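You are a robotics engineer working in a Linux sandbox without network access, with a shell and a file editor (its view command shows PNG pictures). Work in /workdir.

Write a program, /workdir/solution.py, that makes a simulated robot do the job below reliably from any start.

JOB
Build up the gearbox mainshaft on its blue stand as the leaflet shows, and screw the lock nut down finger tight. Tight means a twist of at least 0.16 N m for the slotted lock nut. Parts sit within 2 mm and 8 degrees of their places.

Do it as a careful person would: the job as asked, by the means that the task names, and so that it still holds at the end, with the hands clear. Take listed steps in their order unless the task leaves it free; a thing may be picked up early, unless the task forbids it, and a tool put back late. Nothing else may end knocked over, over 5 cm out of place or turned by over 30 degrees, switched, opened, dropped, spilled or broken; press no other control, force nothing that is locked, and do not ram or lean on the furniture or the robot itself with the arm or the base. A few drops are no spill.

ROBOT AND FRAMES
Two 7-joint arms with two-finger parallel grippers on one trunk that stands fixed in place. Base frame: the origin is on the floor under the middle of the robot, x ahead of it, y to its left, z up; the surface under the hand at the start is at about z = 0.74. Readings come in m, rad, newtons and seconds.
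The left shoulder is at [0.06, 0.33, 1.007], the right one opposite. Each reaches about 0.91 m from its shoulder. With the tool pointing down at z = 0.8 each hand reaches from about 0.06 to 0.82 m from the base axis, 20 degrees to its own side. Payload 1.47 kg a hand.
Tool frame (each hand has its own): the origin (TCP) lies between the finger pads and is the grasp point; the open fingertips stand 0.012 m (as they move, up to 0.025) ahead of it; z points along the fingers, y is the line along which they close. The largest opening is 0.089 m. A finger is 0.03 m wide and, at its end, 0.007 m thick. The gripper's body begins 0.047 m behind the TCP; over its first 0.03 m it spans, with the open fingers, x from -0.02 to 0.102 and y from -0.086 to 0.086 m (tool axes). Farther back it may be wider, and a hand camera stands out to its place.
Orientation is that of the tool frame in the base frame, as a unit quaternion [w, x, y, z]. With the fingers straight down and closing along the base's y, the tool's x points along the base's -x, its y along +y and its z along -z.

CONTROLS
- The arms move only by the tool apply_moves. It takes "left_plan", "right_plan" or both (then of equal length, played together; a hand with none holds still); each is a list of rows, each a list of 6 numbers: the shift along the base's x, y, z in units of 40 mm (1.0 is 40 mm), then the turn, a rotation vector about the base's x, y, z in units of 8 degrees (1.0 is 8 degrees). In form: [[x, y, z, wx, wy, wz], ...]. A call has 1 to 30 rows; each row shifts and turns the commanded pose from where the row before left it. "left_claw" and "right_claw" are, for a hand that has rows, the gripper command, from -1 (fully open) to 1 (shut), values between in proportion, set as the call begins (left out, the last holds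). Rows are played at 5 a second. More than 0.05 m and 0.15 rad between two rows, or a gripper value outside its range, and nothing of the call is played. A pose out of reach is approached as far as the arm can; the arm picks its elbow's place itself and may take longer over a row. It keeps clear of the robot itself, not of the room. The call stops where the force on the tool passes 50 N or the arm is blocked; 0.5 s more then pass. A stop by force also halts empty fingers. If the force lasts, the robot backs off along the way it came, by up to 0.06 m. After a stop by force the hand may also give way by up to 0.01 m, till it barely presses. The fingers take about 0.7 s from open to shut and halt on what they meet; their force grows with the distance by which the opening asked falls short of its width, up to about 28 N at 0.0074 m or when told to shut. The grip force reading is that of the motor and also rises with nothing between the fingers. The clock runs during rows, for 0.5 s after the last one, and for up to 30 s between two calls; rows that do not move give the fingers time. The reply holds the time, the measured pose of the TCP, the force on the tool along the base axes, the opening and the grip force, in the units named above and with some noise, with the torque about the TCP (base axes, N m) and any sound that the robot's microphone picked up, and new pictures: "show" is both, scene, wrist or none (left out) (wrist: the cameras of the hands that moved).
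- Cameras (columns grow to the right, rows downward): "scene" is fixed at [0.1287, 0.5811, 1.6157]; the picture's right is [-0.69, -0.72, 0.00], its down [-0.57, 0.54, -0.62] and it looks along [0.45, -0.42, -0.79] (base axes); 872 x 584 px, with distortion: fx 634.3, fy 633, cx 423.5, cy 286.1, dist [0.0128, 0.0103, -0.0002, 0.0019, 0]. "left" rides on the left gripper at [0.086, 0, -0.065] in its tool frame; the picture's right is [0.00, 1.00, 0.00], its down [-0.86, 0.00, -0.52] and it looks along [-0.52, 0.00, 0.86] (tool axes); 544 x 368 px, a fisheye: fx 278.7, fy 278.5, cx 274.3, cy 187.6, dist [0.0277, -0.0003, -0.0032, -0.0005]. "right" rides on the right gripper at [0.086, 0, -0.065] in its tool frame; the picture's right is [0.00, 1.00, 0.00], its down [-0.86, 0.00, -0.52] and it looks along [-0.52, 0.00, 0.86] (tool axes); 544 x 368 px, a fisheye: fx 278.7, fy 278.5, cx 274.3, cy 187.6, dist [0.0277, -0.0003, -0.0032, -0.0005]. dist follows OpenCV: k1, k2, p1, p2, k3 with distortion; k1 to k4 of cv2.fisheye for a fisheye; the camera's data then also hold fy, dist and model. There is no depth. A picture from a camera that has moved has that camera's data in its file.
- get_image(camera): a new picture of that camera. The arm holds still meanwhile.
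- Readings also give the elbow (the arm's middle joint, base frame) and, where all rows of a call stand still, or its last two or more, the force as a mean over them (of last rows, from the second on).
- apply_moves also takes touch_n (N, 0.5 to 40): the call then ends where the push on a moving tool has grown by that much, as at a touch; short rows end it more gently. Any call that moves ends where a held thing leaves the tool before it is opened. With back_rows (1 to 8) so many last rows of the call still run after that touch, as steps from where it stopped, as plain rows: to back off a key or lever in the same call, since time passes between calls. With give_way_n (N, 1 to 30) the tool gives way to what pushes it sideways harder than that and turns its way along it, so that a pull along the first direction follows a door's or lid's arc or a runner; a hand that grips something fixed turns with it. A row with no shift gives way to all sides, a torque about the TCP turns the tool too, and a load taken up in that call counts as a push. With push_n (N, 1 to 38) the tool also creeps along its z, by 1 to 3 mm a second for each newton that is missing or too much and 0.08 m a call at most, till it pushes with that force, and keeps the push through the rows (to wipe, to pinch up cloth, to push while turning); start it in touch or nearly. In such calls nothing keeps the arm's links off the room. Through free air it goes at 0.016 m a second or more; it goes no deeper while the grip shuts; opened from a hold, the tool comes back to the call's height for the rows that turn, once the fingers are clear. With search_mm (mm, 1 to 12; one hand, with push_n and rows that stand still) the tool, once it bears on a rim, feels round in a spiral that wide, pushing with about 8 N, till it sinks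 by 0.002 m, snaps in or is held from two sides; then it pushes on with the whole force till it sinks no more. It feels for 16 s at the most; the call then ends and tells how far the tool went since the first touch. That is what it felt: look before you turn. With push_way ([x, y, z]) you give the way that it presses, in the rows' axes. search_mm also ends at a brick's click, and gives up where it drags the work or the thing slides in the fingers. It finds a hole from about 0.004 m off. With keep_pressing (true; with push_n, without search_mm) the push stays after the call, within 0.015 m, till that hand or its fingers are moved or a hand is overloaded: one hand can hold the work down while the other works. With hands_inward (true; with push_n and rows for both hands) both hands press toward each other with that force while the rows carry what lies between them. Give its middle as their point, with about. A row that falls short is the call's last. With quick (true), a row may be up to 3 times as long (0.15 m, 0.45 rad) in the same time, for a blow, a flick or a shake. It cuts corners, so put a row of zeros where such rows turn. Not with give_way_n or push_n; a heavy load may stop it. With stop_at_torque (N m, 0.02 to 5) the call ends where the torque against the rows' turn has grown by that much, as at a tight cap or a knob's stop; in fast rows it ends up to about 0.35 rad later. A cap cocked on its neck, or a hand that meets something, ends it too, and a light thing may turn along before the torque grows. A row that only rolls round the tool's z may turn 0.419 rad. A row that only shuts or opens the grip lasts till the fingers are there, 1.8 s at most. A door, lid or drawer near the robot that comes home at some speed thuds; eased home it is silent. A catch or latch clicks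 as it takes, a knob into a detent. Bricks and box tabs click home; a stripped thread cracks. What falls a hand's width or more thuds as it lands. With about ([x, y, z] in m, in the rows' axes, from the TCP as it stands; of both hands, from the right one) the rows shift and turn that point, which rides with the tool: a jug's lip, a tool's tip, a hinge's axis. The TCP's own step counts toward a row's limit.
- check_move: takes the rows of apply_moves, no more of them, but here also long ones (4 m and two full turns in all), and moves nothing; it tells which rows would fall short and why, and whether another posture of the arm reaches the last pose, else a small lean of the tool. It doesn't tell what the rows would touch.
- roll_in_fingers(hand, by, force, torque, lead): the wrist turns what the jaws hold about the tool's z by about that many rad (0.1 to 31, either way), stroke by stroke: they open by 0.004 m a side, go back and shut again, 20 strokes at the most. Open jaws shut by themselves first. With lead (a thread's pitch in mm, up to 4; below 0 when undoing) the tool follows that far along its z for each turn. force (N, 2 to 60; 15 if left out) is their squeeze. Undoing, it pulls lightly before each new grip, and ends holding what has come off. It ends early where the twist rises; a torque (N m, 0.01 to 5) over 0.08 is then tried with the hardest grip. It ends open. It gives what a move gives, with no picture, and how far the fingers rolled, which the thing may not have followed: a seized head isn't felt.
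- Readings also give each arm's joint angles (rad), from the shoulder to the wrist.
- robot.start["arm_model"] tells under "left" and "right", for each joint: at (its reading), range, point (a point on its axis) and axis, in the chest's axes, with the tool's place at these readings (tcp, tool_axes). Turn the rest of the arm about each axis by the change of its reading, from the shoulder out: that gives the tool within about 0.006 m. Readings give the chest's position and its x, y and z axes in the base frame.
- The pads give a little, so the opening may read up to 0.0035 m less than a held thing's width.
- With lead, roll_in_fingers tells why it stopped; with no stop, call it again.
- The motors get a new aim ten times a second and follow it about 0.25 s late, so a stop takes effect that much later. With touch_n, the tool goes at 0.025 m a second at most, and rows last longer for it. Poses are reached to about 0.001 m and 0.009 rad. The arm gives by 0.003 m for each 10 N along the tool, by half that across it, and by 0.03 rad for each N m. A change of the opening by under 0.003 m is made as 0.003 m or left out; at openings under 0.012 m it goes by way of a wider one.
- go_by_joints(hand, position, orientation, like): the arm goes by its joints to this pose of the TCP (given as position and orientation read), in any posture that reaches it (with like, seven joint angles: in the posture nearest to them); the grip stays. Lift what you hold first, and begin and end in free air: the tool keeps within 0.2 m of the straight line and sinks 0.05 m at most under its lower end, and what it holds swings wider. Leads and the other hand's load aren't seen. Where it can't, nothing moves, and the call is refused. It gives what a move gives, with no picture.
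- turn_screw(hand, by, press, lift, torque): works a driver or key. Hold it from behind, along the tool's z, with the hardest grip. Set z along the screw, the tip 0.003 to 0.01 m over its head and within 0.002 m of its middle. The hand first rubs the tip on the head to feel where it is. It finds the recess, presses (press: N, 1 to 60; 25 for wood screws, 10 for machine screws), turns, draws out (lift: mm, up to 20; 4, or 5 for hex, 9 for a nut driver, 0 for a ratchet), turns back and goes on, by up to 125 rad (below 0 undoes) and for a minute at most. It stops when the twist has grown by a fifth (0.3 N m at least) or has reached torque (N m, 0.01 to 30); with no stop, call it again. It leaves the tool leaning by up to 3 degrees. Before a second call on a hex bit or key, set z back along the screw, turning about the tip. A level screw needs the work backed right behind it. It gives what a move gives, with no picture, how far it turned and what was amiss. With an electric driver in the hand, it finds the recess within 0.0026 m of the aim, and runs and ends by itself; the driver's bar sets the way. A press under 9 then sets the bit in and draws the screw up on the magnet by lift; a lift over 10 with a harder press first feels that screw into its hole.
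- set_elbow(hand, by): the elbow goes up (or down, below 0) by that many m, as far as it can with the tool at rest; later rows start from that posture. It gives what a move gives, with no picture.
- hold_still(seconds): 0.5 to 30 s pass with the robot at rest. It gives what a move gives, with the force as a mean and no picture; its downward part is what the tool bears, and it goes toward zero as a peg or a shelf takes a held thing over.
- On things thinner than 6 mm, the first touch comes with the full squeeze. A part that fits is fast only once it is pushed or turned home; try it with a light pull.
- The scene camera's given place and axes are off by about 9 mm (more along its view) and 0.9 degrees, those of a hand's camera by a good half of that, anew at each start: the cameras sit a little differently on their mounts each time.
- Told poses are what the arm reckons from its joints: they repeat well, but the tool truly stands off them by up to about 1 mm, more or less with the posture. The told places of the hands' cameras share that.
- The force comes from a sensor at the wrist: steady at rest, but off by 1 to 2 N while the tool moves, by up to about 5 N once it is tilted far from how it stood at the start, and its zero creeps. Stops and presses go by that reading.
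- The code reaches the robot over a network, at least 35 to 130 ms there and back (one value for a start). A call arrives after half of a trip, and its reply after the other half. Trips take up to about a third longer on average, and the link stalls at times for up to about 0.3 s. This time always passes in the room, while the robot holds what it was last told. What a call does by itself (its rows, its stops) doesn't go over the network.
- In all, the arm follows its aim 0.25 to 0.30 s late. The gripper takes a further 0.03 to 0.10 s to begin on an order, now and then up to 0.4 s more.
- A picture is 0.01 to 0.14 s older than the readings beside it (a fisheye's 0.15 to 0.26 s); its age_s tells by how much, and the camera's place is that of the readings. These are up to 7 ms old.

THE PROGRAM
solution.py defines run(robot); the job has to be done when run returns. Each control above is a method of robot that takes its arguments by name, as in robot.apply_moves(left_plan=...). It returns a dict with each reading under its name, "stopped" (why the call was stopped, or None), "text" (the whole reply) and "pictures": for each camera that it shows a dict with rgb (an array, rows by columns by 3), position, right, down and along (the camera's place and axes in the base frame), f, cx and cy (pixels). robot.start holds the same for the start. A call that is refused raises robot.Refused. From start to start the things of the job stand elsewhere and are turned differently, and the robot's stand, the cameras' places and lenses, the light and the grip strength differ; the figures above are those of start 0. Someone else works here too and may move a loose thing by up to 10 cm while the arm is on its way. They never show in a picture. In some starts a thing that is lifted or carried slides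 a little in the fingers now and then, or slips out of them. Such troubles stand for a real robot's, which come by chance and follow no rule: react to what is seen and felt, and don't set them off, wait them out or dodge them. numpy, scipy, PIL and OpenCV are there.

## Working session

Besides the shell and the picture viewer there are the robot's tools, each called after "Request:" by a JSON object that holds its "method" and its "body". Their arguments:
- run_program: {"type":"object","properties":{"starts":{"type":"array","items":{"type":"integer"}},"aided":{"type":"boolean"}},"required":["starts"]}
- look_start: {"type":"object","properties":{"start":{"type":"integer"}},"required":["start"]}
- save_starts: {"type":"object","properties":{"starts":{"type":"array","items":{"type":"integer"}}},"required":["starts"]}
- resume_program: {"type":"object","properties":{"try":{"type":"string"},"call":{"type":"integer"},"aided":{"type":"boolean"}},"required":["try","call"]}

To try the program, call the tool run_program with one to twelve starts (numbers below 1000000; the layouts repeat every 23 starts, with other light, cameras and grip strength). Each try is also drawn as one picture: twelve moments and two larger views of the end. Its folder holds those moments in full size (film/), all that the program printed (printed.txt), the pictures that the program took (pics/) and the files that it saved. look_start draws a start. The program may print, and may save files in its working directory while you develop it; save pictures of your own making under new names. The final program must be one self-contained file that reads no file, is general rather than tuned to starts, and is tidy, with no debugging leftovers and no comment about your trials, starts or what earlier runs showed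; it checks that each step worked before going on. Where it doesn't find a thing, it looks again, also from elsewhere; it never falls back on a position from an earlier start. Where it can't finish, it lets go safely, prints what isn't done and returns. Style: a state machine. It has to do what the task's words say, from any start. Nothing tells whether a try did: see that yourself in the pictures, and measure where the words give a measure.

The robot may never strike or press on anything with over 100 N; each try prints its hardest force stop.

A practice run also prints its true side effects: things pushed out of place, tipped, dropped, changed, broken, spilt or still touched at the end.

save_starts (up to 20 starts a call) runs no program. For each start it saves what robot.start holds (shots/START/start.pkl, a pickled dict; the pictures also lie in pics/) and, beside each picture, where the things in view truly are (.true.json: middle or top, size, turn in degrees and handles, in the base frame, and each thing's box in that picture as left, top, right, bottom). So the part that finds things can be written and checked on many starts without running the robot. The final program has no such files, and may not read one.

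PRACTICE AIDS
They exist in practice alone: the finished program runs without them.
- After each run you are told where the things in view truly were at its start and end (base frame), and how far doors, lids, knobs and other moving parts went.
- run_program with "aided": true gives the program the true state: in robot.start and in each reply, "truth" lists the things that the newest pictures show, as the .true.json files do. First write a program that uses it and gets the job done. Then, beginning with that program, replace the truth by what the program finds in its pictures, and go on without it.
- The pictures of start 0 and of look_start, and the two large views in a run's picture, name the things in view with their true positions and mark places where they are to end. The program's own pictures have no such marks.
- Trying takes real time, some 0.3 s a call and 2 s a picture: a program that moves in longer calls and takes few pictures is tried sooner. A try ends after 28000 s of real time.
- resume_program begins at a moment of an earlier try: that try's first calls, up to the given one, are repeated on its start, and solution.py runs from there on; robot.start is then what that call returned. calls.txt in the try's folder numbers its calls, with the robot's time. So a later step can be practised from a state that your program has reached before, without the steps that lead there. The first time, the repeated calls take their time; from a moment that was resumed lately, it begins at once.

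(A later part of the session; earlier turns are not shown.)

```bash
cd /workdir && ls && cat src/a_basics.py src/b_arm.py src/c_room.py src/d_hand.py
```

```text
__pycache__
bc.py
build.py
built.py
cache
cal0.py
cam.py
col1.py
core0.py
data.py
dev.py
e1.py
e2.py
e3.py
e4.py
e5.py
ed.py
ev.py
exp0.py
exp1.py
exp2.py
exp3.py
feat.py
kin0.py
lay.py
lg.sh
lib0.py
mkplan.py
mont.py
o1.txt
o2.txt
o3.txt
o4.txt
pics
plans.json
rl.py
runs
sh.py
shots
solution.py
src
src_bak1
src_bak2
start0
stub.py
t1.py
t10.py
t11.py
t12.py
t13.py
t14.py
t15.py
t16.py
t17.py
t18.py
t19.py
t2.py
t20.py
t21.py
t22.py
t23.py
t24.py
t25.py
t26.py
t27.py
t28.py
t29.py
t3.py
t30.py
t31.py
t32.py
t33.py
t34.py
t35.py
t36.py
t37.py
t38.py
t39.py
t4.py
t40.py
t41.py
t42.py
t43.py
t44.py
t45.py
t46.py
t47.py
t48.py
t49.py
t5.py
t50.py
t51.py
t52.py
t53.py
t54.py
t55.py
t56.py
t6.py
t7.py
t8.py
t9.py
tr.py
v
v1.py
"""Builds up the gearbox mainshaft on its stand and screws the lock nut down finger tight.

The hand cameras calibrate themselves on a survey of the bench. Every part is a body of revolution
that is fitted to the pictures. The left hand takes each part with leaning fingers, so that the shaft
can pass the palm, threads it on and feels its height. Lengths are in m, angles in rad.
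"""
from dataclasses import dataclass
from itertools import cycle, product

import cv2
import numpy as np
from scipy import ndimage
from scipy.optimize import least_squares, linear_sum_assignment
from scipy.spatial.transform import Rotation

MM = 0.001
DEG = np.pi / 180
UP = np.array([0.0, 0.0, 1.0])
BENCH = 0.740
BOARD = BENCH + 0.008
PEG_SEAT = BENCH + 0.018
WIDEST = 0.0888
LENS = np.array([0.086, 0.0, -0.065])
LENS_AXES = np.array([[0.0, -0.8563, -0.5166], [1.0, 0.0, 0.0], [0.0, -0.5166, 0.8563]])


class Trouble(Exception):
    """A step did not come out as meant."""


def rot(vector):
    return Rotation.from_rotvec(vector).as_matrix()


def rotvec(matrix):
    return Rotation.from_matrix(matrix).as_rotvec()


def unit(v):
    return v / (np.linalg.norm(v, axis=-1, keepdims=True) + 1e-12)


def angle_between(a, b):
    return np.arccos(np.clip((unit(a) * unit(b)).sum(-1), -1, 1))


def level(heading):
    return np.array([np.cos(heading), np.sin(heading), 0.0])


def circle(count):
    """So many level unit vectors, evenly spread."""
    return np.array([level(turn) for turn in np.arange(count) * 2 * np.pi / count])


def tilt_to(axis):
    """The shortest rotation that takes the vertical to this axis."""
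    hinge = np.cross(UP, axis)
    hinge = unit(hinge) if np.linalg.norm(hinge) > 1e-9 else level(0)
    return rot(hinge * angle_between(UP, axis))


def aim(heading, lean):
    """Tool axes with the camera on the side of `heading` and the fingers leaning that way."""
    return rot(UP * heading) @ rot([0, -lean, 0]) @ np.diag([1.0, -1.0, -1.0])


def swing(width):
    """The angle of the fingers' links to the tool's z at this opening."""
    return np.arcsin(0.6448 - (WIDEST - width) / 0.11)


def fingertip(width):
    """How far the fingertips stand ahead of the TCP at this opening."""
    return 0.012 + 0.055 * (np.cos(swing(width)) - np.cos(swing(WIDEST)))


def maximise(score, spread, rounds=9, count=120):
    """Cross-entropy search round the origin. `score` gets many trials at once and whether to be coarse."""
    random = np.random.default_rng(0)
    mean, cover = np.zeros(len(spread)), np.diag(spread)
    for turn in range(rounds):
        trials = mean + random.standard_normal((count * (1 if turn else 3), len(mean))) @ cover.T
        trials[0] = mean
        scores = score(trials, turn < rounds / 2)
        best = np.argsort(-scores)[:count // 10]
        weights = np.log((len(best) + 1) / np.arange(1, len(best) + 1))
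        mean = weights @ trials[best] / weights.sum()
        cover = np.linalg.cholesky(0.8 * np.cov(trials[best].T) + 0.2 * cover @ cover.T + 1e-14 * np.eye(len(mean)))
    return scores[best[0]], trials[best[0]]
class Arm:
    """Kinematics of one arm, for many postures at once."""

    def __init__(self, start, side):
        model = start["arm_model"][side]
        chest, origin = np.array(start["chest axes"]).T, np.array(start["chest position"])
        self.at, self.limits = np.array(model["at"]), np.array(model["range"])
        self.points = np.array(model["point"]) @ chest.T + origin
        self.axes = unit(np.array(model["axis"]) @ chest.T)
        self.cross = np.array([np.cross(np.eye(3), axis) for axis in self.axes])
        self.tcp = chest @ model["tcp"] + origin
        self.tool = rot(rotvec(chest @ np.array(model["tool_axes"]).T))
        self.low, self.high = self.limits[:, 0] + 0.6, self.limits[:, 1] - 0.6
        self.low[3], self.high[3], self.low[5] = 0.8, 2.7, 0.65

    def forward(self, q):
        """Tool position, tool axes, and a point and the axis of each joint."""
        R, shift = np.tile(np.eye(3), (len(q), 1, 1)), np.zeros((len(q), 3))
        points, axes = [], []
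        for point, axis, cross, turn in zip(self.points, self.axes, self.cross, (q - self.at).T[..., None, None]):
            points.append(R @ point + shift)
            axes.append(R @ axis)
            R = R @ (np.eye(3) + np.sin(turn) * cross + (1 - np.cos(turn)) * (cross @ cross))
            shift = points[-1] - R @ point
        return R @ self.tcp + shift, R @ self.tool, np.stack(points, 1), np.stack(axes, 1)

    def strain(self, q):
        """Grows near joint limits, a straight elbow or a straight wrist."""
        return 4 * ((q - np.clip(q, self.low, self.high)) ** 2).sum(-1) + 0.25 * q[..., 2] ** 2

    def solve(self, p, R, q, steps=26):
        """Least strained postures for these poses, starting from q; also which of them are valid."""
        for step in range(steps):
            tcp, tool, points, axes = self.forward(q)
            error = np.hstack([p - tcp, 0.3 * rotvec(R @ tool.transpose(0, 2, 1))])
            jacobian = np.concatenate([np.cross(axes, tcp[:, None] - points), 0.3 * axes], 2)
            ease = 4 * (np.clip(q, self.low, self.high) - q)
            damping = 4.0 * (ease != 0) + 0.3
            damping[:, 2] += 0.25
            ease[:, 2] -= 0.25 * q[:, 2]
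            weight = 10 ** min(2 + 0.4 * step, 5.5)
            normal = weight * jacobian @ jacobian.transpose(0, 2, 1) + damping[..., None] * np.eye(7)
            pull = weight * jacobian @ error[..., None] + ease[..., None] * (step < steps - 4)
            change = np.linalg.solve(normal, pull)[..., 0]
            q = q + change * np.minimum(1, 0.4 / (abs(change).max(1, keepdims=True) + 1e-9))
        inside = ((q > self.limits[:, 0] + 0.1) & (q < self.limits[:, 1] - 0.1)).all(1)
        return q, inside & (np.linalg.norm(error, axis=1) < 0.5 * MM) & (q[:, 3] > 0.55) & (q[:, 5] > 0.25)

    def postures(self, p, R):
        """The best posture for each pose and its strain, which is infinite where there is none."""
        p, R = np.atleast_2d(p), R.reshape(-1, 3, 3)
        wrist = p - 0.25 * R[:, :, 2] - self.points[0]
        bearing = np.arctan2(wrist[:, 1], wrist[:, 0])
        heading = np.arctan2(R[:, 1, 0] + R[:, 0, 1], R[:, 0, 0] - R[:, 1, 1])
        turn = (heading - bearing + np.pi) % (2 * np.pi) - np.pi
        seeds = np.tile([0, 0.3, 0, 1.8, 0, 0.8, 0], (3, len(p), 1))
        seeds[..., 0] = bearing * self.axes[0, 2]
        seeds[..., 4] = np.array([-1.3, 0, 1.3])[:, None]
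        seeds[..., 6] = -turn * self.axes[0, 2] - 0.8 * seeds[..., 4]
        q, valid = self.solve(np.tile(p, (3, 1)), np.tile(R, (3, 1, 1)), seeds.reshape(-1, 7))
        strain = np.where(valid, self.strain(q), np.inf).reshape(3, -1)
        return q.reshape(3, -1, 7)[strain.argmin(0), np.arange(len(p))], strain.min(0)

    def links(self, q):
        """Balls (x, y, z, radius) that cover the forearm and the wrist."""
        tcp, tool, points, _ = self.forward(q)
        elbow, wrist = points[:, 3], points[:, 5]
        middles = [elbow + share * (wrist - elbow) for share in (0, 0.25, 0.5, 0.75, 1)]
        middles += [tcp - back * tool[:, :, 2] for back in (0.17, 0.21, 0.25)]
        radii = np.broadcast_to(np.array([0.075] * 5 + [0.05] * 3)[:, None], (len(q), 8, 1))
        return np.concatenate([np.stack(middles, 1), radii], 2)
CELL = 0.002
CORNER = np.array([0.21, -0.60])
GRID = CORNER + CELL * np.moveaxis(np.indices((420, 780)), 0, -1)


def look_up(chart, places):
    cells = np.moveaxis((places[..., :2] - CORNER) / CELL, -1, 0)
    return ndimage.map_coordinates(chart, cells, order=1, mode="nearest")


def box_points(xs, ys, zs, spacing):
    ticks = [np.linspace(a, b, int(np.ceil((b - a) / spacing)) + 1) for a, b in (xs, ys, zs)]
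    return np.stack(np.meshgrid(*ticks), -1).reshape(-1, 3)


GRIPPER_BODY = np.vstack([
    box_points((-0.020, 0.028), (-0.048, 0.048), (-0.047, -0.047), 0.012),
    box_points((-0.022, 0.030), (-0.051, 0.051), (-0.095, -0.070), 0.026),
    box_points((-0.037, 0.037), (-0.045, 0.045), (-0.150, -0.120), 0.030),
    box_points((-0.053, -0.030), (-0.016, 0.016), (-0.110, -0.075), 0.018),
    box_points((0.070, 0.102), (-0.014, 0.014), (-0.090, -0.058), 0.016),
    np.linspace([0.035, 0, -0.120], [0.075, 0, -0.085], 4)])


def finger_points(width):
    """Points, in tool axes, that outline each of the two fingers at this opening."""
    pad = [(x, y, -back) for x in (-15, -5, 5, 15) for y in (0, 7) for back in (0, 5, 11, 19, 30, 44)]
    bone = [(x, y, -back) for x in (-8, 8) for y, back in ((15, 8), (15, 20), (15, 33), (19, 44))]
    finger = MM * np.array(pad + bone) + [0, width / 2, fingertip(width)]
    knuckle = [0, 0.035, -0.091] + 0.057 * np.array([0, np.sin(swing(width) + 0.49), np.cos(swing(width) + 0.49)])
    finger = np.vstack([finger, *np.linspace(knuckle + [[-0.006, 0, 0], [0.006, 0, 0]], finger[[-5, -1]], 4)[:3]])
    return finger, finger * [1, -1, 1]


def gripper_points(width):
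    return np.vstack([*finger_points(width), GRIPPER_BODY])


def placed(points, p, R):
    """Tool points in the base frame, for each of the poses."""
    return points @ np.swapaxes(R, -1, -2) + p[..., None, :]


@dataclass
class Prism:
    """An obstacle: a rounded rectangle that stands on the bench and reaches up to `top`."""
    middle: tuple
    top: float
    radius: float = 0.0
    half: tuple = (0.0, 0.0)
    yaw: float = 0.0

    def beside(self, points):
        """Level distance of the points from its sides; below zero within them."""
        dx, dy, c, s = points[..., 0] - self.middle[0], points[..., 1] - self.middle[1], *level(self.yaw)[:2]
        u, v = abs(c * dx + s * dy) - self.half[0], abs(c * dy - s * dx) - self.half[1]
        return np.hypot(np.maximum(u, 0), np.maximum(v, 0)) + np.minimum(np.maximum(u, v), 0) - self.radius


@dataclass
class Room:
    """Obstacles: prisms, and a chart of the distance from whatever is tall. The leaflet, at `leaflet_y`, leans back."""
    prisms: list
    tall: np.ndarray = None
    leaflet_y: float = 0.0

    def clearance(self, points, within=0.06):
        """Distance of each point from the nearest obstacle; below zero inside one, `within` at most."""
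        flat = points.reshape(-1, 3)
        gap = np.full(len(flat), within)
        for prism in self.prisms:
            near = np.flatnonzero(flat[:, 2] < prism.top + within)
            near = near[abs(flat[near, 1] - prism.middle[1]) < np.hypot(*prism.half) + prism.radius + within]
            side, above = prism.beside(flat[near]), flat[near, 2] - prism.top
            distance = np.hypot(np.maximum(side, 0), np.maximum(above, 0)) + np.minimum(np.maximum(side, above), 0)
            gap[near] = np.minimum(gap[near], distance)
        if self.tall is not None:
            above = flat[:, 2] - np.where(flat[:, 1] > 0.58, 2.0, BENCH + 0.28)
            back = np.clip(0.3 * (flat[:, 2] - BENCH), 0, 0.04) * (abs(flat[:, 1] - self.leaflet_y) < 0.15)
            gap = np.minimum(gap, np.maximum(look_up(self.tall, flat) + back, above))
        return gap.reshape(points.shape[:-1])

    def sight(self, place, ways):
        """How far from all obstacles a line of sight passes that leaves the place in each of these ways."""
        return self.clearance(place + np.multiply.outer(np.linspace(0.04, 0.2, 17), ways)).min(0)


TRUNK = Prism((0, 0), 1.4, radius=0.17)
UNEXPLORED = Room([Prism((0.6, 0.1), 0.92, half=(0.4, 0.9)), Prism((1.05, 0.1), 1.03, half=(0.2, 0.9)),
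                   Prism((0.5, 0.9), 2.0, half=(1.0, 0.28))])
RESTS = {"left": (np.array([0.36, 0.40, 1.10]), aim(0, 0)),
         "right": (np.array([0.25, -0.48, 1.12]), aim(-60 * DEG, 0))}


class Hand:
    """One arm with its gripper and camera. `held` is the part in its fingers, in tool axes."""

    def __init__(self, robot, side):
        self.robot, self.side = robot, side
        self.arm = Arm(robot.start, side)
        shoulder, rest = self.arm.points[0] * [1, -1, 1], RESTS["right" if side == "left" else "left"][0]
        dx, dy, _ = (rest - shoulder) / 2
        self.neighbour = Prism((shoulder + rest) / 2, 1.5, 0.12, (np.hypot(dx, dy), 0), np.arctan2(dy, dx))
        self.mount = None
        self.held = None
        self.read(robot.start)

    def read(self, reply):
        def reading(name):
            return np.array(reply[f"{self.side}_{name}"], float)

        self.p, self.q, self.width = reading("position"), reading("joint angles"), float(reading("width"))
        self.R = Rotation.from_quat(np.roll(reading("orientation"), -1)).as_matrix()
        self.stopped, self.rolled = reply["stopped"], abs(reply.get("fingers rolled", 0.0))
        self.fell_short = any("out of reach" in key for key in reply)

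    def call(self, control, **arguments):
        try:
            self.read(getattr(self.robot, control)(**arguments))
        except self.robot.Refused as refusal:
            raise Trouble(f"{control} was refused: {refusal}") from None
        if self.held and self.width < self.held.gripped - 8 * MM:
            name, self.held = self.held.kind.name, None
            raise Trouble(f"the {name} slipped out of the fingers")

    def play(self, rows, **options):
        self.call("apply_moves", **{f"{self.side}_plan": np.array(rows).tolist()}, **options)

    def look(self):
        self.call("hold_still", seconds=0.5)
        picture = self.robot.get_image(camera=self.side)["pictures"][self.side]
        return View(picture, np.zeros(6) if self.mount is None else self.mount, self.width)

    def grip(self, width):
        self.held = None
        self.play([[0.0] * 6], **{f"{self.side}_claw": float(np.clip(1 - 2 * width / WIDEST, -1, 1))})

    def jump(self, q, p, R):
        self.call("go_by_joints", hand=self.side, position=p.tolist(), like=q.tolist(),
                  orientation=np.roll(Rotation.from_matrix(R).as_quat(), 1).tolist())
        if self.stopped:
            raise Trouble(f"stopped on the way: {self.stopped}")

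    def slide(self, p, R=None, step=0.03, touch=None):
        """Moves straight to a pose. With `touch` (N), a contact that is met twice in one place ends the move."""
        R = self.R if R is None else R
        for repeat in range(4):
            start, shift, turn = self.p, p - self.p, rotvec(R @ self.R.T)
            count = int(min(29, max(np.linalg.norm(shift) / step, np.linalg.norm(turn) / (4 * DEG)))) + 1
            row = [*(shift / count / 0.04), *(turn / count / (8 * DEG))]
            self.play([row] * count, **({"touch_n": touch} if touch else {}))
            if self.fell_short:
                self.jump(self.q, self.p, self.R)
                raise Trouble("a move went out of reach")
            if self.stopped and not touch and "left the tool" not in self.stopped:
                raise Trouble(f"a move was stopped: {self.stopped}")
            if np.linalg.norm(p - self.p) < 2.5 * MM or repeat and np.linalg.norm(self.p - start) < MM:
                break

    def settle(self, p, R):
        """Goes to a pose in free air and takes out most of what is left of the error."""
        self.slide(p, R, step=0.015)
        for _ in range(3):
            turn = rotvec(R @ self.R.T)
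            if np.linalg.norm((p - self.p) * [1, 1, 0.5]) < 0.6 * MM and np.linalg.norm(turn) < 0.6 * DEG:
                break
            self.slide(self.p + 0.7 * (p - self.p), rot(0.7 * turn) @ self.R)

    def outline(self, width=None):
        """Points, in tool axes, that outline the gripper and what it holds."""
        return np.vstack([gripper_points(width or self.width), *([self.held.outline()] if self.held else [])])

    def arm_gaps(self, q, room):
        balls = self.arm.links(q)
        return (np.minimum(room.clearance(balls[..., :3], 0.14), self.neighbour.beside(balls)) - balls[..., 3]).min(1)

    def gaps(self, q, room):
        """The least distance of arm, gripper and load from the obstacles, for each posture."""
        points = placed(self.outline(), *self.arm.forward(q)[:2])
        return np.min([room.clearance(points).min(1), TRUNK.beside(points).min(1), points[..., 2].min(1) - BENCH,
                       self.arm_gaps(q, room)], 0)

    def raised(self, q):
        """The posture itself and postures higher up, each with its cost."""
        p, R = self.arm.forward(q[None])[:2]
        inward = -unit((p[0] - self.arm.points[0]) * [1, 1, 0])
        ways = [UP, *(UP + 0.7 * rot(UP * turn) @ inward for turn in (0, -1, 1))]
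        shifts = np.array([rise * way for way in ways for rise in (0.03, 0.06, 0.1, 0.15, 0.22)])
        higher, valid = self.arm.solve(p + shifts, np.repeat(R, len(shifts), 0), np.tile(q, (len(shifts), 1)))
        return [(0.0, q)] + list(zip(np.linalg.norm(shifts[valid], axis=1), higher[valid]))

    def route(self, goal, room):
        """Postures that lead to the goal clear of the obstacles, as low as may be."""
        margin = min(0.02, min(self.gaps(np.array([self.q, goal]), room)) - 4 * MM)

        def clear(a, b):
            return self.gaps(np.linspace(a, b, 3 + int(abs(a - b).max() / 0.06)), room).min() >= margin

        if clear(self.q, goal):
            return [goal]
        ups = [(cost, q) for cost, q in self.raised(self.q) if clear(self.q, q)]
        downs = [(cost, q) for cost, q in self.raised(goal) if clear(q, goal)]
        for _, up, down in sorted(((a + b, up, down) for a, up in ups for b, down in downs), key=lambda way: way[0]):
            if clear(up, down):
                return [up, down, goal]
        middles, strain = self.arm.postures(np.tile(self.arm.points[0] * [1, 0.4, 0] + [0.42, 0, 1.08], (5, 1)),
                                            np.array([aim(heading * DEG, 0) for heading in (0, 50, -50, 100, -100)]))
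        for middle in middles[np.isfinite(strain)]:
            up = next((q for _, q in ups if clear(q, middle)), None)
            down = next((q for _, q in downs if clear(middle, q)), None)
            if up is not None and down is not None:
                return [up, middle, down, goal]
        raise Trouble("there is no free way for the arm")

    def travel(self, p, R, room):
        """Goes to a pose through free air, in stages that keep to the route; in short ones with a part in hand."""
        goal, strain = self.arm.postures(p, R)
        if not np.isfinite(strain[0]):
            raise Trouble("a pose is out of reach")
        for corner in self.route(goal[0], room):
            if abs(corner - self.q).max() < 0.01:
                continue
            way, turn = self.arm.forward(np.linspace(self.q, corner, 9))[0], abs(corner - self.q).max()
            length = np.linalg.norm(np.diff(way, axis=0), axis=1).sum() + 0.12 * turn
            stages = np.linspace(self.q, corner, 2 + int(max(turn, length / (0.16 if self.held else 0.7))))[1:]
            for stage in zip(stages, *self.arm.forward(stages)[:2]):
                self.jump(*stage)

    def view_from(self, target, ways, distance, room):
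        """Takes a picture of the target from the handiest of these directions, if any will do."""
        axes = np.array([aim(heading, lean) for heading in np.arange(0, 360, 20) * DEG
                         for lean in np.arange(-10, 61, 10) * DEG])
        sight = -np.einsum("wi,rij->wrj", ways, axes)
        pitch = np.arctan2(-sight[..., 0], sight[..., 2])
        way, turn = np.nonzero((abs(pitch - 19 * DEG) < 8 * DEG) & (abs(sight[..., 1]) < 0.55))
        if not len(way):
            return None
        p = target + distance * ways[way] - axes[turn] @ LENS
        q, strain = self.arm.postures(p, axes[turn])
        cost = strain + abs(q - self.q).max(1)
        for best in np.argsort(cost)[:np.isfinite(cost).sum()]:
            if self.gaps(q[best][None], room)[0] > 0.025:
                self.travel(p[best], axes[turn[best]], room)
                return self.look()
        return None
```

```bash
cd /workdir && cat src/i_job.py
```

```text
# Camera x and y, heading and lean of the hand for each picture of the survey.
SURVEY = [(0.56, 0.3, 120, 20), (0.48, 0.5, 90, 20), (0.66, 0.5, 90, 20), (0.8, 0.48, 15, 20), (0.66, 0.24, 40, 45),
          (0.78, 0.3, 0, 10), (0.48, 0.3, 0, 10), (0.4, 0.14, -90, 25), (0.62, 0.12, -80, 45), (0.72, 0.04, 0, 20),
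          (0.74, -0.1, -45, 30), (0.64, -0.2, -90, 30), (0.48, -0.2, -90, 10), (0.48, 0.0, -150, 30)]
SHAFT_HEIGHT = 0.1765
NUT_PITCH = 1.5
NUT_TORQUE = 0.25
PROBE_LEAN = 64 * DEG
PROBE_OPENING = 0.0205
TWIST, STROKE = 64 * DEG, 13 * DEG
# How far these parts go onto the tip before they are let go, to be pressed or screwed home.
STARTED_AT = {BALL_BEARING: 0.013, LOCK_NUT: 0.007}
ATTEMPTS = 10


class Job:
    """The state machine. Each state is a method that returns the next state, or None at the end."""

    def __init__(self, robot):
        self.left, self.right = Hand(robot, "left"), Hand(robot, "right")
        self.hand = self.left
        self.bench = self.tip = self.heading = self.part = self.grasp = self.survey_views = self.views = None
        self.feel_error = None      # by how much a felt height reads too high
        self.step = self.attempts = self.surveys = 0
        self.threaded = False       # the present part is, or may be, on the shaft
        self.tight = False          # the nut has stopped the wrist

    def run(self):
        state = self.survey
        while state:
            try:
                state = state()
            except Trouble as trouble:
                print(f"{self.kind.name}: {trouble}")
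                self.attempts += 1
                state = self.recover
            if state and self.attempts > ATTEMPTS:
                state = self.give_up

    @property
    def kind(self):
        return STEPS[min(self.step, len(STEPS) - 1)][0]

    @property
    def seat(self):
        return BENCH + STEPS[self.step][1]

    @property
    def at_shaft(self):
        return self.tip is not None and np.linalg.norm((self.hand.p - self.tip)[:2]) < 0.035

    def on_axis(self, height):
        return np.array([*self.tip[:2], height])

    def room(self, without=None, stack=True):
        if self.bench is None:
            return UNEXPLORED
        middle = self.bench.plate.middle if self.tip is None else self.tip
        prisms = [self.bench.plate, Prism(middle, BENCH + 0.042, 0.03), *self.bench.boards, *self.bench.clutter]
        prisms += [peg for peg in self.bench.bare_pegs if without is None or peg.beside(without.middle) > 0]
        prisms += [part.prism() for part in self.bench.parts if part is not without]
        if stack:
            prisms += [Prism(middle, BENCH + SHAFT_HEIGHT + 0.007, 0.015)]
            prisms += [Prism(middle, BENCH + seat + kind.height, kind.diameter / 2)
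                       for kind, seat in STEPS[:self.step + self.threaded]]
        return Room(prisms, self.bench.tall, middle[1])

    def rest(self, hand):
        hand.travel(*RESTS[hand.side], self.room())

    # Looking

    def survey(self):
        """Photographs the bench, calibrates the camera and finds all that is still to be fitted."""
        self.rest(self.right)
        self.left.grip(WIDEST)
        shift = 0.03 * min(self.surveys, 1) * level(2.4 * self.surveys)
        self.surveys += 1
        views, room = [], self.room()
        for x, y, heading, lean in SURVEY:
            R = aim(heading * DEG, lean * DEG)
            places = np.array([x, y, 1.08]) - R @ LENS + np.array([shift, 0 * shift])
            q, strain = self.left.arm.postures(places, np.array([R, R]))
            usable = np.isfinite(strain) & (self.left.gaps(q, room) > 0)
            if usable.any():
                self.left.travel(places[usable.argmax()], R, room)
                views.append(self.left.look())
        if self.left.mount is None:
            self.left.mount = calibrate(views)
            for view in views:
                view.remount(self.left.mount)
        if self.feel_error is None:
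            self.bench = Bench(views)
        self.bench.parts.clear()
        self.bench.find_parts(views, [kind for kind, _ in STEPS[self.step:]], self.room())
        self.survey_views = views
        return self.gauge_shaft if self.feel_error is None else self.locate

    def gauge_shaft(self):
        """Measures the tip as the camera will see it while threading, and feels the height of the collar."""
        self.tip = np.array([*self.bench.plate.middle, BENCH + SHAFT_HEIGHT])
        self.heading = self.choose_heading()
        R = aim(self.heading, 50 * DEG)
        offset = 0.012 * UP - R @ pad_point(50 * DEG, 0.04)
        self.left.travel(self.tip + offset + 0.02 * UP, R, self.room())
        for _ in range(4):
            self.left.settle(self.tip + offset, R)
            tip = Part(SHAFT_TIP, self.tip - UP * SHAFT_TIP.height / 2, UP)
            self.tip[:2] = centred(self.left.look(), tip, 2.5 * MM).middle[:2]
            if np.linalg.norm((self.tip - tip.middle)[:2]) < 0.4 * MM:
                break
        error = self.feel_top(0.030, self.tip[2] + 0.004, self.seat - 0.006) - self.seat
        if abs(error) > 4 * MM:
            raise Trouble("the shaft's collar is not where it was expected")
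        self.feel_error = error
        self.withdraw()
        return self.locate

    def choose_heading(self):
        """A heading at the shaft from which the hand reaches every seat and can twist a part by one spline."""
        room = self.room(stack=False)
        for heading in np.array([-100, -90, -80, -110, 10, 0, 20]) * DEG:
            poses = [(aim(heading + twist, lean), height) for twist, height in ((0, 0.2), (0, 0.05), (TWIST, 0.08))
                     for lean in (50 * DEG, 68 * DEG)]
            p = np.array([self.on_axis(BENCH + height) - R @ pad_point(50 * DEG, 0.04) for R, height in poses])
            q, strain = self.left.arm.postures(p, np.array([R for R, _ in poses]))
            if np.isfinite(strain).all() and self.left.arm_gaps(q, room).min() > 0.005:
                return heading
        raise Trouble("the hand cannot work at the shaft")

    def close_looks(self, part):
        """Two pictures of a part from different sides, past the shaft and the tall things."""
        ways = np.vstack([UP * np.cos(slant) + circle(12) * np.sin(slant) for slant in (0.52, 0.75)])
        place, steep, views = part.middle, ways[:, 2] > 0.8, []
        open_sight = self.room(part).sight(place, ways) > 0.012
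        if part.lying and not part.kind.tube:
            open_sight &= abs(ways @ part.axis) > 0.4
        self.left.grip(WIDEST)
        for _ in range(2):
            fresh = open_sight & (angle_between(ways, views[0].p - place) > 0.7 if views else True)
            for distance, usable in (0.19, steep), (0.26, steep), (0.24, ~steep), (0.33, True):
                view = self.left.view_from(place, ways[fresh & usable], distance, self.room())
                if view:
                    views.append(view)
                    break
        return views

    def doubt(self, part, reason, grave=False):
        """Asks for a new survey, unless the doubt is slight and the last survey found the part again in spite of it."""
        if grave or not any(part.repeats(wrong) for wrong in self.bench.mistakes):
            self.bench.mistakes.append(part)
            raise Trouble(reason)

    def measure(self, part, views):
        """Fits the part to the views and lays it level where it stands on level ground."""
        crops = Crops(views, part.middle)
        found = crops.search(self.kind, part.middle, fallen=part.lying)
        if found.kind is part.kind:
            found = max(found, crops.fit(part, 0.001, 0.05, resting), key=lambda fit: fit.score)
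        ground, slack = self.bench.ground(found)
        axis = unit(found.axis * [1, 1, 0]) if found.lying else UP
        if angle_between(found.axis, axis) < slack:
            flat = Part(found.kind, found.middle + (found.axis - axis) * part.kind.height / 2 * (not found.lying), axis)
            flat = crops.fit(flat.laid_on(ground), (0.002, 0.002, 0.001), 1e-4)
            if abs(flat.low - ground) < 4 * MM or part.kind.thin:
                found = flat.laid_on(ground)
        if found.score < 0.05 or crops.judge(found) < -0.33:
            self.doubt(part, "it is not where it was seen", grave=found.score < 0.05)
        self.bench.parts[self.bench.parts.index(part)] = self.part = found

    def locate(self):
        """Looks closely at the next part."""
        parts = [part for part in self.bench.parts if part.kind.name == self.kind.name]
        if not parts:
            raise Trouble("it is not in sight")
        part = min(parts, key=lambda part: np.linalg.norm(part.middle - self.tip))
        self.views = (self.close_looks(part) + nearest(self.survey_views, part.middle, self.room(part)))[:2]
        self.measure(part, self.views)
        return self.pick

    # Handling

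    def suits(self, held):
        """Whether a part that is held like this can be turned over, or lowered before the shaft meets the hand."""
        lean = angle_between(held.axis, -UP)
        if held.kind is not self.kind:
            return lean > 45 * DEG
        if self.kind is LOCK_NUT:
            return can_stand(held) and lean > 54 * DEG
        return can_stand(held) and self.deepest(held) < self.seat + (0.018 if self.step < 3 else 0)

    def deepest(self, held):
        return self.tip[2] - room_for_shaft(held.foot, held.axis)

    def pick(self):
        """Takes the part; the right hand takes what the left cannot reach."""
        grasp = plan_grasp(self.left, self.part, self.room(self.part), self.suits)
        if grasp:
            self.hover(grasp)
            view = self.left.look()
            self.measure(self.part, self.views + [view])
            latest = Crops([view], self.part.middle)
            again = latest.fit(self.part, (0.003, 0.003, 0.001), 1e-4)
            if np.linalg.norm((again.middle - self.part.middle)[:2]) > 3 * MM or latest.judge(again) < -0.45:
                self.doubt(self.part, "it has moved")
            grasp = plan_grasp(self.left, self.part, self.room(self.part), self.suits)
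        if not grasp:
            grasp = plan_grasp(self.right, self.part, self.room(self.part), can_stand)
            if not grasp:
                return self.drag
            self.rest(self.left)
            self.hand = self.right
        self.take(grasp)
        if self.hand is self.right or not self.suits(grasp.held):
            return self.set_aside
        return self.thread if self.hand.held.kind is self.kind else self.turn_over

    def drag(self):
        """Draws a part that cannot be gripped where it lies into the open, with the shut fingertips."""
        hand, part = self.left, self.part
        touch, shift = plan_drag(hand, part, self.room(part))
        self.hover(touch)
        hand.settle(touch.p + 0.015 * UP, touch.R)
        hand.slide(touch.p - UP * (part.prism().top - part.low + 2 * MM), touch.R, step=0.004, touch=4)
        hand.play([[*shift / 25 / 0.04, 0, 0, 0]] * 25, push_n=7, push_way=[0, 0, -1], touch_n=15)
        hand.slide(hand.p + HOVER * UP)
        self.bench.note_taken(part)
        self.attempts += 1
        return self.survey

    def take(self, grasp):
        hand, self.grasp = self.hand, grasp
        self.hover(grasp)
        hand.settle(grasp.p + 0.03 * grasp.away, grasp.R)
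        hand.slide(grasp.p - 2 * MM * UP * self.part.lies_flat, grasp.R, step=0.005, touch=5)
        if np.linalg.norm(hand.p - grasp.p) > 3.5 * MM:
            raise Trouble("the fingers met something on their way down")
        self.bench.note_taken(self.part)
        self.close_on(hand, Part(self.part.kind, self.part.middle, grasp.R @ grasp.held.axis))
        self.bench.parts.remove(self.part)
        hand.slide(hand.p + HOVER * grasp.away, step=0.008)

    def hover(self, grasp):
        self.hand.grip(grasp.opening)
        self.hand.travel(grasp.p + HOVER * grasp.away, grasp.R, self.room())

    def close_on(self, hand, part):
        """Shuts the fingers on the part, which centres it between them."""
        hand.grip(0)
        held = part.moved(-hand.R.T @ hand.p, hand.R.T)
        if not -(1.8 + 0.4 * part.kind.teeth) * MM < hand.width - held.gripped < MM:
            self.bench.mistakes.append(part)
            raise Trouble("the fingers did not close on it")
        square = [1, 0, 1] if held.gripped == part.kind.diameter else [0, 1, 0]
        hand.held = Part(part.kind, held.middle * [1, 0, 1], unit(held.axis * square))

    def free_place(self):
        """A pose that puts the held part on a free piece of the bench, or else back where it was taken."""
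        hand, room = self.hand, self.room()
        places = box_points((0.34, 0.54), self.tip[1] + np.array([-0.3, 0.3]), (BENCH, BENCH), 0.02)
        cost = np.linalg.norm(places - [0.44, self.tip[1], BENCH], axis=1) - 6 * room.clearance(places, 0.08)
        places = places[np.argsort(cost)[:40]]
        for place in places:
            p, R = map(np.array, zip(*(put_down(hand.held, heading, place) for heading in np.arange(24) * 15 * DEG)))
            q, strain = hand.arm.postures(p, R)
            points = placed(hand.outline(hand.width + 0.016), p + 2 * MM * UP, R)
            free = (room.clearance(points).min(1) > MM) & (TRUNK.beside(points).min(1) > 0.03)
            free &= (placed(GRIPPER_BODY, p, R)[..., 2].min(1) > BENCH + 4 * MM) & (hand.arm_gaps(q, room) > 0.01)
            cost = np.where(free, strain + 0.2 * abs(q - hand.q).max(1), np.inf)
            if not can_stand(hand.held):
                cost = (cost + np.roll(cost, 12)) / 2       # it may have to be taken again from the other side
            if cost.min() < 2:
                return p[cost.argmin()], R[cost.argmin()]
        return self.grasp.p, self.grasp.R

    def set_down(self, p, R):
        hand, held = self.hand, self.hand.held
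        hand.travel(p + 0.045 * UP, R, self.room())
        hand.settle(p + 0.02 * UP, R)
        hand.slide(p - 4 * MM * UP, R, step=0.004, touch=4)
        hand.grip(hand.width + 0.016)
        self.part = held.moved(hand.p, hand.R).laid_on(BENCH)
        self.bench.parts.append(self.part)
        hand.slide(hand.p + HOVER * UP)

    def set_aside(self):
        """Puts the part where the left hand can take it well."""
        self.set_down(*self.free_place())
        if self.hand is self.right:
            self.rest(self.right)
            self.hand = self.left
        self.attempts += 1
        return self.locate

    def turn_over(self):
        """Stands a part that is upside down on its rim, and takes it again from the other side."""
        hand = self.left
        hand.held = Part(self.kind, hand.held.middle, -hand.held.axis)
        self.set_down(*self.free_place())
        grasp = plan_grasp(hand, self.part, self.room(self.part), can_stand)
        if not grasp:
            raise Trouble("it cannot be reached on its rim")
        self.take(grasp)
        return self.set_aside

    # Work at the shaft

    def look_in_hand(self):
        """Measures how the part sits in the fingers, in which it may have slid."""
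        hand = self.left
        view = hand.look()
        before, pads = hand.held.moved(hand.p, hand.R), hand.R[:, 1]

        def between_pads(kind, middles, axes):
            return -(((middles - before.middle) @ pads) / 0.008) ** 2

        crops = Crops([view], before.middle)
        found = max((crops.fit(before, (shift, shift, 1e-5), 1e-4, between_pads) for shift in (0.001, 0.004)),
                    key=lambda part: part.score)
        hand.held = centred(view, found, MM).moved(-hand.R.T @ hand.p, hand.R.T)

    @property
    def foot(self):
        return self.left.p + self.left.R @ self.left.held.foot

    def thread(self):
        """Brings the part over the tip, works it down as far as the hand can go and lets go."""
        hand = self.left
        hand.travel(*upright(hand.held, self.heading, self.tip + 0.035 * UP), self.room())
        self.threaded = True
        for height in self.tip[2] + 0.012, None, None:
            height = height or self.foot[2] + 0.005
            hand.slide(hand.p + UP * (height - self.foot[2]), step=0.008, touch=None if height > self.tip[2] else 12)
            self.centre()
            if self.work_down():
                break
        if self.foot[2] > self.tip[2] - 4 * MM:
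            hand.slide(hand.p + 0.03 * UP)
            self.threaded = False
            return self.set_aside
        if self.kind is LOCK_NUT and not self.rests_on_thread():
            self.withdraw()
            self.threaded = False
            return self.turn_over
        hand.grip(hand.width + 0.016)
        return self.press if self.kind is BALL_BEARING else self.check

    def rests_on_thread(self):
        """Pushes lightly on the held nut. One that is upside down does not catch, but slides on."""
        self.left.slide(self.left.p + UP * (self.seat + 3 * MM - self.foot[2]), step=0.002, touch=4)
        return self.foot[2] > self.seat + 5.5 * MM

    def centre(self):
        """Stands the held part upright on the shaft's axis, at its present height."""
        hand = self.left
        self.look_in_hand()
        p, R = upright(hand.held, self.heading, self.on_axis(self.foot[2]))
        if self.foot[2] > self.tip[2] + 2 * MM:
            hand.settle(p, R)
        else:
            hand.slide(p, R, touch=12)

    def finger_stop(self):
        """The height at which fingers that hold the present part come down on the parts below."""
        wider = [seat + kind.belt[1] for kind, seat in STEPS[:self.step] if kind.diameter > self.kind.diameter - MM]
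        return BENCH + max(wider, default=0)

    def release_height(self):
        """How far down the hand is to take the foot of the held part."""
        hand = self.left
        if self.kind in STARTED_AT:
            return self.tip[2] - STARTED_AT[self.kind]
        under_foot = self.foot[2] - placed(np.vstack(finger_points(hand.width)), hand.p, hand.R)[:, 2].min()
        return max(self.seat, self.deepest(hand.held) + 2 * MM, self.finger_stop() + under_foot)

    def work_down(self):
        """Lowers the held part. Where it catches, the hand presses and twists it to and fro, then feels round."""
        hand, kind, goal = self.left, self.kind, self.release_height()
        span = 2 * np.pi / kind.splines + 4 * DEG if kind.splines else 2 * STROKE
        push = {"push_n": 14 if kind.splines else 5 if kind.thin else 10, "push_way": [0, 0, -1]}
        strokes = int(np.ceil(span / STROKE))
        ways, free, idle = cycle([1] * strokes + [-1] * strokes), True, 0
        for _ in range(60):
            before = self.foot[2]
            if free:
                hand.slide(hand.p + UP * (goal - 2 * MM - before), step=0.005, touch=5)
            elif idle < 2 * strokes:
                rows = [[0, 0, 0, 0, 0, next(ways) * span / strokes / 6 / (8 * DEG)]] * 6
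                hand.play(rows, about=(self.foot - hand.p).tolist(), give_way_n=2, **push)
            elif idle == 2 * strokes and kind is not BALL_BEARING:
                hand.play([[0.0] * 6] * 3, search_mm=3, **push)
            else:
                break
            sunk = before - self.foot[2]
            if self.foot[2] < goal + 2 * MM:
                return True
            idle = 0 if free or sunk > 0.5 * MM else idle + 1
            free = not free and sunk > 6 * MM
        return self.foot[2] < self.seat + 8 * MM

    def press(self):
        """Presses the ball bearing home with upright fingertips, which twist it to and fro."""
        hand, R = self.left, aim(self.heading, 0)
        self.withdraw()
        hand.travel(self.tip + 0.06 * UP, R, self.room())
        hand.grip(PROBE_OPENING)
        hand.settle(self.tip + UP * (0.018 + fingertip(hand.width)), R)
        hand.slide(self.on_axis(self.seat + fingertip(hand.width)), R, step=0.005, touch=5)
        idle = 0
        for stroke in range(30):
            before = hand.p[2]
            hand.play([[0, 0, 0, 0, 0, 0.5 * (-1) ** stroke]] * 6, push_n=min(18 + 6 * stroke, 36))
            idle = 0 if hand.p[2] < before - 0.3 * MM else idle + 1
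            if idle == 2:
                break
        self.withdraw()
        return self.check

    def feel_top(self, opening, start, end):
        """Lowers the fingertips on both sides of the shaft between two heights; gives that at which they stop."""
        hand = self.left
        R, corner = aim(self.heading, PROBE_LEAN), lowest_edge(opening)
        if angle_between(hand.R[:, 2], UP) > 150 * DEG or np.linalg.norm((hand.p - self.tip)[:2]) > 0.04:
            start = self.tip[2] + 0.025
            hand.travel(self.on_axis(start + 0.01) - R @ corner, R, self.room())
        hand.slide(hand.p + UP * max(0, start - placed(corner[None], hand.p, hand.R)[0, 2]), step=0.015)
        hand.settle(self.on_axis(start) - R @ corner, R)
        hand.grip(opening)
        corner = lowest_edge(hand.width)
        hand.slide(self.on_axis(end) - R @ corner, R, step=0.005, touch=8)
        return (hand.p + hand.R @ corner)[2]

    def withdraw(self):
        hand = self.left
        hand.slide(hand.p + UP * max(0.01, self.tip[2] + 0.035 - placed(hand.outline(), hand.p, hand.R)[:, 2].min()))

    def check(self):
        """Presses on the part and feels whether it sits at its height."""
        hand, kind = self.left, self.kind
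        top = self.seat + kind.height
        start = np.clip(hand.p[2] + kind.height - 0.008, top + 0.008, self.tip[2] + kind.height + 0.004)
        felt = self.feel_top(max(kind.bore + 2.5 * MM, PROBE_OPENING), start, top - (0.005 if kind.thin else 0.010))
        excess = felt - self.feel_error - top
        if excess < -(1.7 if kind.thin else 7) * MM:
            print(f"{kind.name}: it is not on the shaft")
            self.withdraw()
            self.attempts, self.threaded = self.attempts + 1, False
            return self.survey
        print(f"{kind.name}: {excess / MM:+.1f} mm from its seat")
        self.threaded = True
        if excess < 1.5 * MM and (self.tight or kind is not LOCK_NUT):
            self.withdraw()
            self.step, self.attempts, self.threaded = self.step + 1, 0, False
            return self.locate if self.step < len(STEPS) else self.finish
        self.part = Part(kind, self.on_axis(self.seat + excess + kind.height / 2), UP)
        self.attempts += 1
        if kind is LOCK_NUT and self.part.foot[2] < self.tip[2] - 4.5 * MM:
            return self.tighten
        return self.press if kind is BALL_BEARING else self.reseat

    def reseat(self):
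        """Frees a part that is stuck on the shaft and lowers it again."""
        hand, kind = self.left, self.kind
        rise = max(-3 * MM if kind.thin else kind.belt[0] + 3 * MM, self.finger_stop() + 1.5 * MM - self.part.foot[2])
        if rise > kind.belt[1] - 3 * MM:
            return self.check
        hand.slide(hand.p + 0.006 * UP)
        hand.grip(kind.diameter + 0.016)
        R = aim(self.heading, 58 * DEG)
        p = self.part.foot + rise * UP - R @ pad_point(58 * DEG, kind.diameter)
        hand.settle(p + UP * (kind.height - rise + 0.006), R)
        hand.slide(p, R, step=0.005, touch=5)
        self.close_on(hand, self.part)
        hand.slide(hand.p + 0.003 * UP, step=0.002, touch=15)
        self.centre()
        self.work_down()
        hand.grip(hand.width + 0.016)
        return self.check

    def tighten(self):
        """Rolls the nut down until a new grip turns it no further. One that has jammed is first turned back."""
        hand, foot, opening = self.left, self.part.foot[2], LOCK_NUT.diameter + 0.014
        self.withdraw()
        hand.grip(opening)
        hand.travel(self.tip + 0.06 * UP, aim(self.heading, 0), self.room())
        turns = [-6] * self.tight + [31] * 8
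        self.tight = False
        for turn in turns:
            R, lead = tilt_to(-hand.R[:, 2]).T @ hand.R, np.copysign(NUT_PITCH, turn)
            hand.settle(self.on_axis(max(foot, self.seat) + 4 * MM + fingertip(LOCK_NUT.diameter)), R)
            hand.call("roll_in_fingers", hand="left", by=turn, force=15, torque=NUT_TORQUE, lead=float(lead))
            foot -= lead * MM * hand.rolled / (2 * np.pi)
            self.tight = turn > 0 and "torque" in (hand.stopped or "") and hand.rolled < 0.5
            hand.grip(opening)
            if self.tight:
                break
        self.withdraw()
        return self.check

    # Ends and recovery

    def clear_off(self):
        """Lifts the working hand out of whatever it was doing."""
        hand = self.hand
        low = placed(hand.outline(), hand.p, hand.R)[:, 2].min()
        if not hand.held or self.at_shaft and low < self.tip[2]:
            hand.grip(hand.width + 0.012)
        if self.at_shaft:
            self.withdraw()
        elif low < BENCH + 0.05:
            hand.slide(hand.p + UP * (BENCH + 0.06 - low), step=0.015)

    def recover(self):
        """Sets down what is still held. Feels for a part that may be on the shaft; otherwise looks for it anew."""
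        self.clear_off()
        if self.hand.held:
            self.threaded = False
            return self.set_aside
        if self.hand is self.right:
            self.rest(self.right)
            self.hand = self.left
        if self.feel_error is not None and (self.threaded or self.at_shaft or self.attempts == ATTEMPTS // 2):
            self.left.travel(self.tip + 0.07 * UP, aim(self.heading, PROBE_LEAN), self.room())
            return self.check
        return self.survey

    def finish(self):
        self.rest(self.left)
        print("The mainshaft is built up and the lock nut is tight.")

    def give_up(self):
        """Lets go safely and tells what is left undone."""
        hand = self.hand
        for action in (self.clear_off,
                       lambda: hand.held and self.set_down(*self.free_place()),
                       lambda: hand.held and self.set_down(self.grasp.p, self.grasp.R),
                       lambda: self.rest(hand)):
            try:
                action()
            except Trouble as trouble:
                print(f"While leaving: {trouble}")
        print("Not done:", ", ".join(kind.name for kind, _ in STEPS[self.step:]))


def run(robot):
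    Job(robot).run()
```

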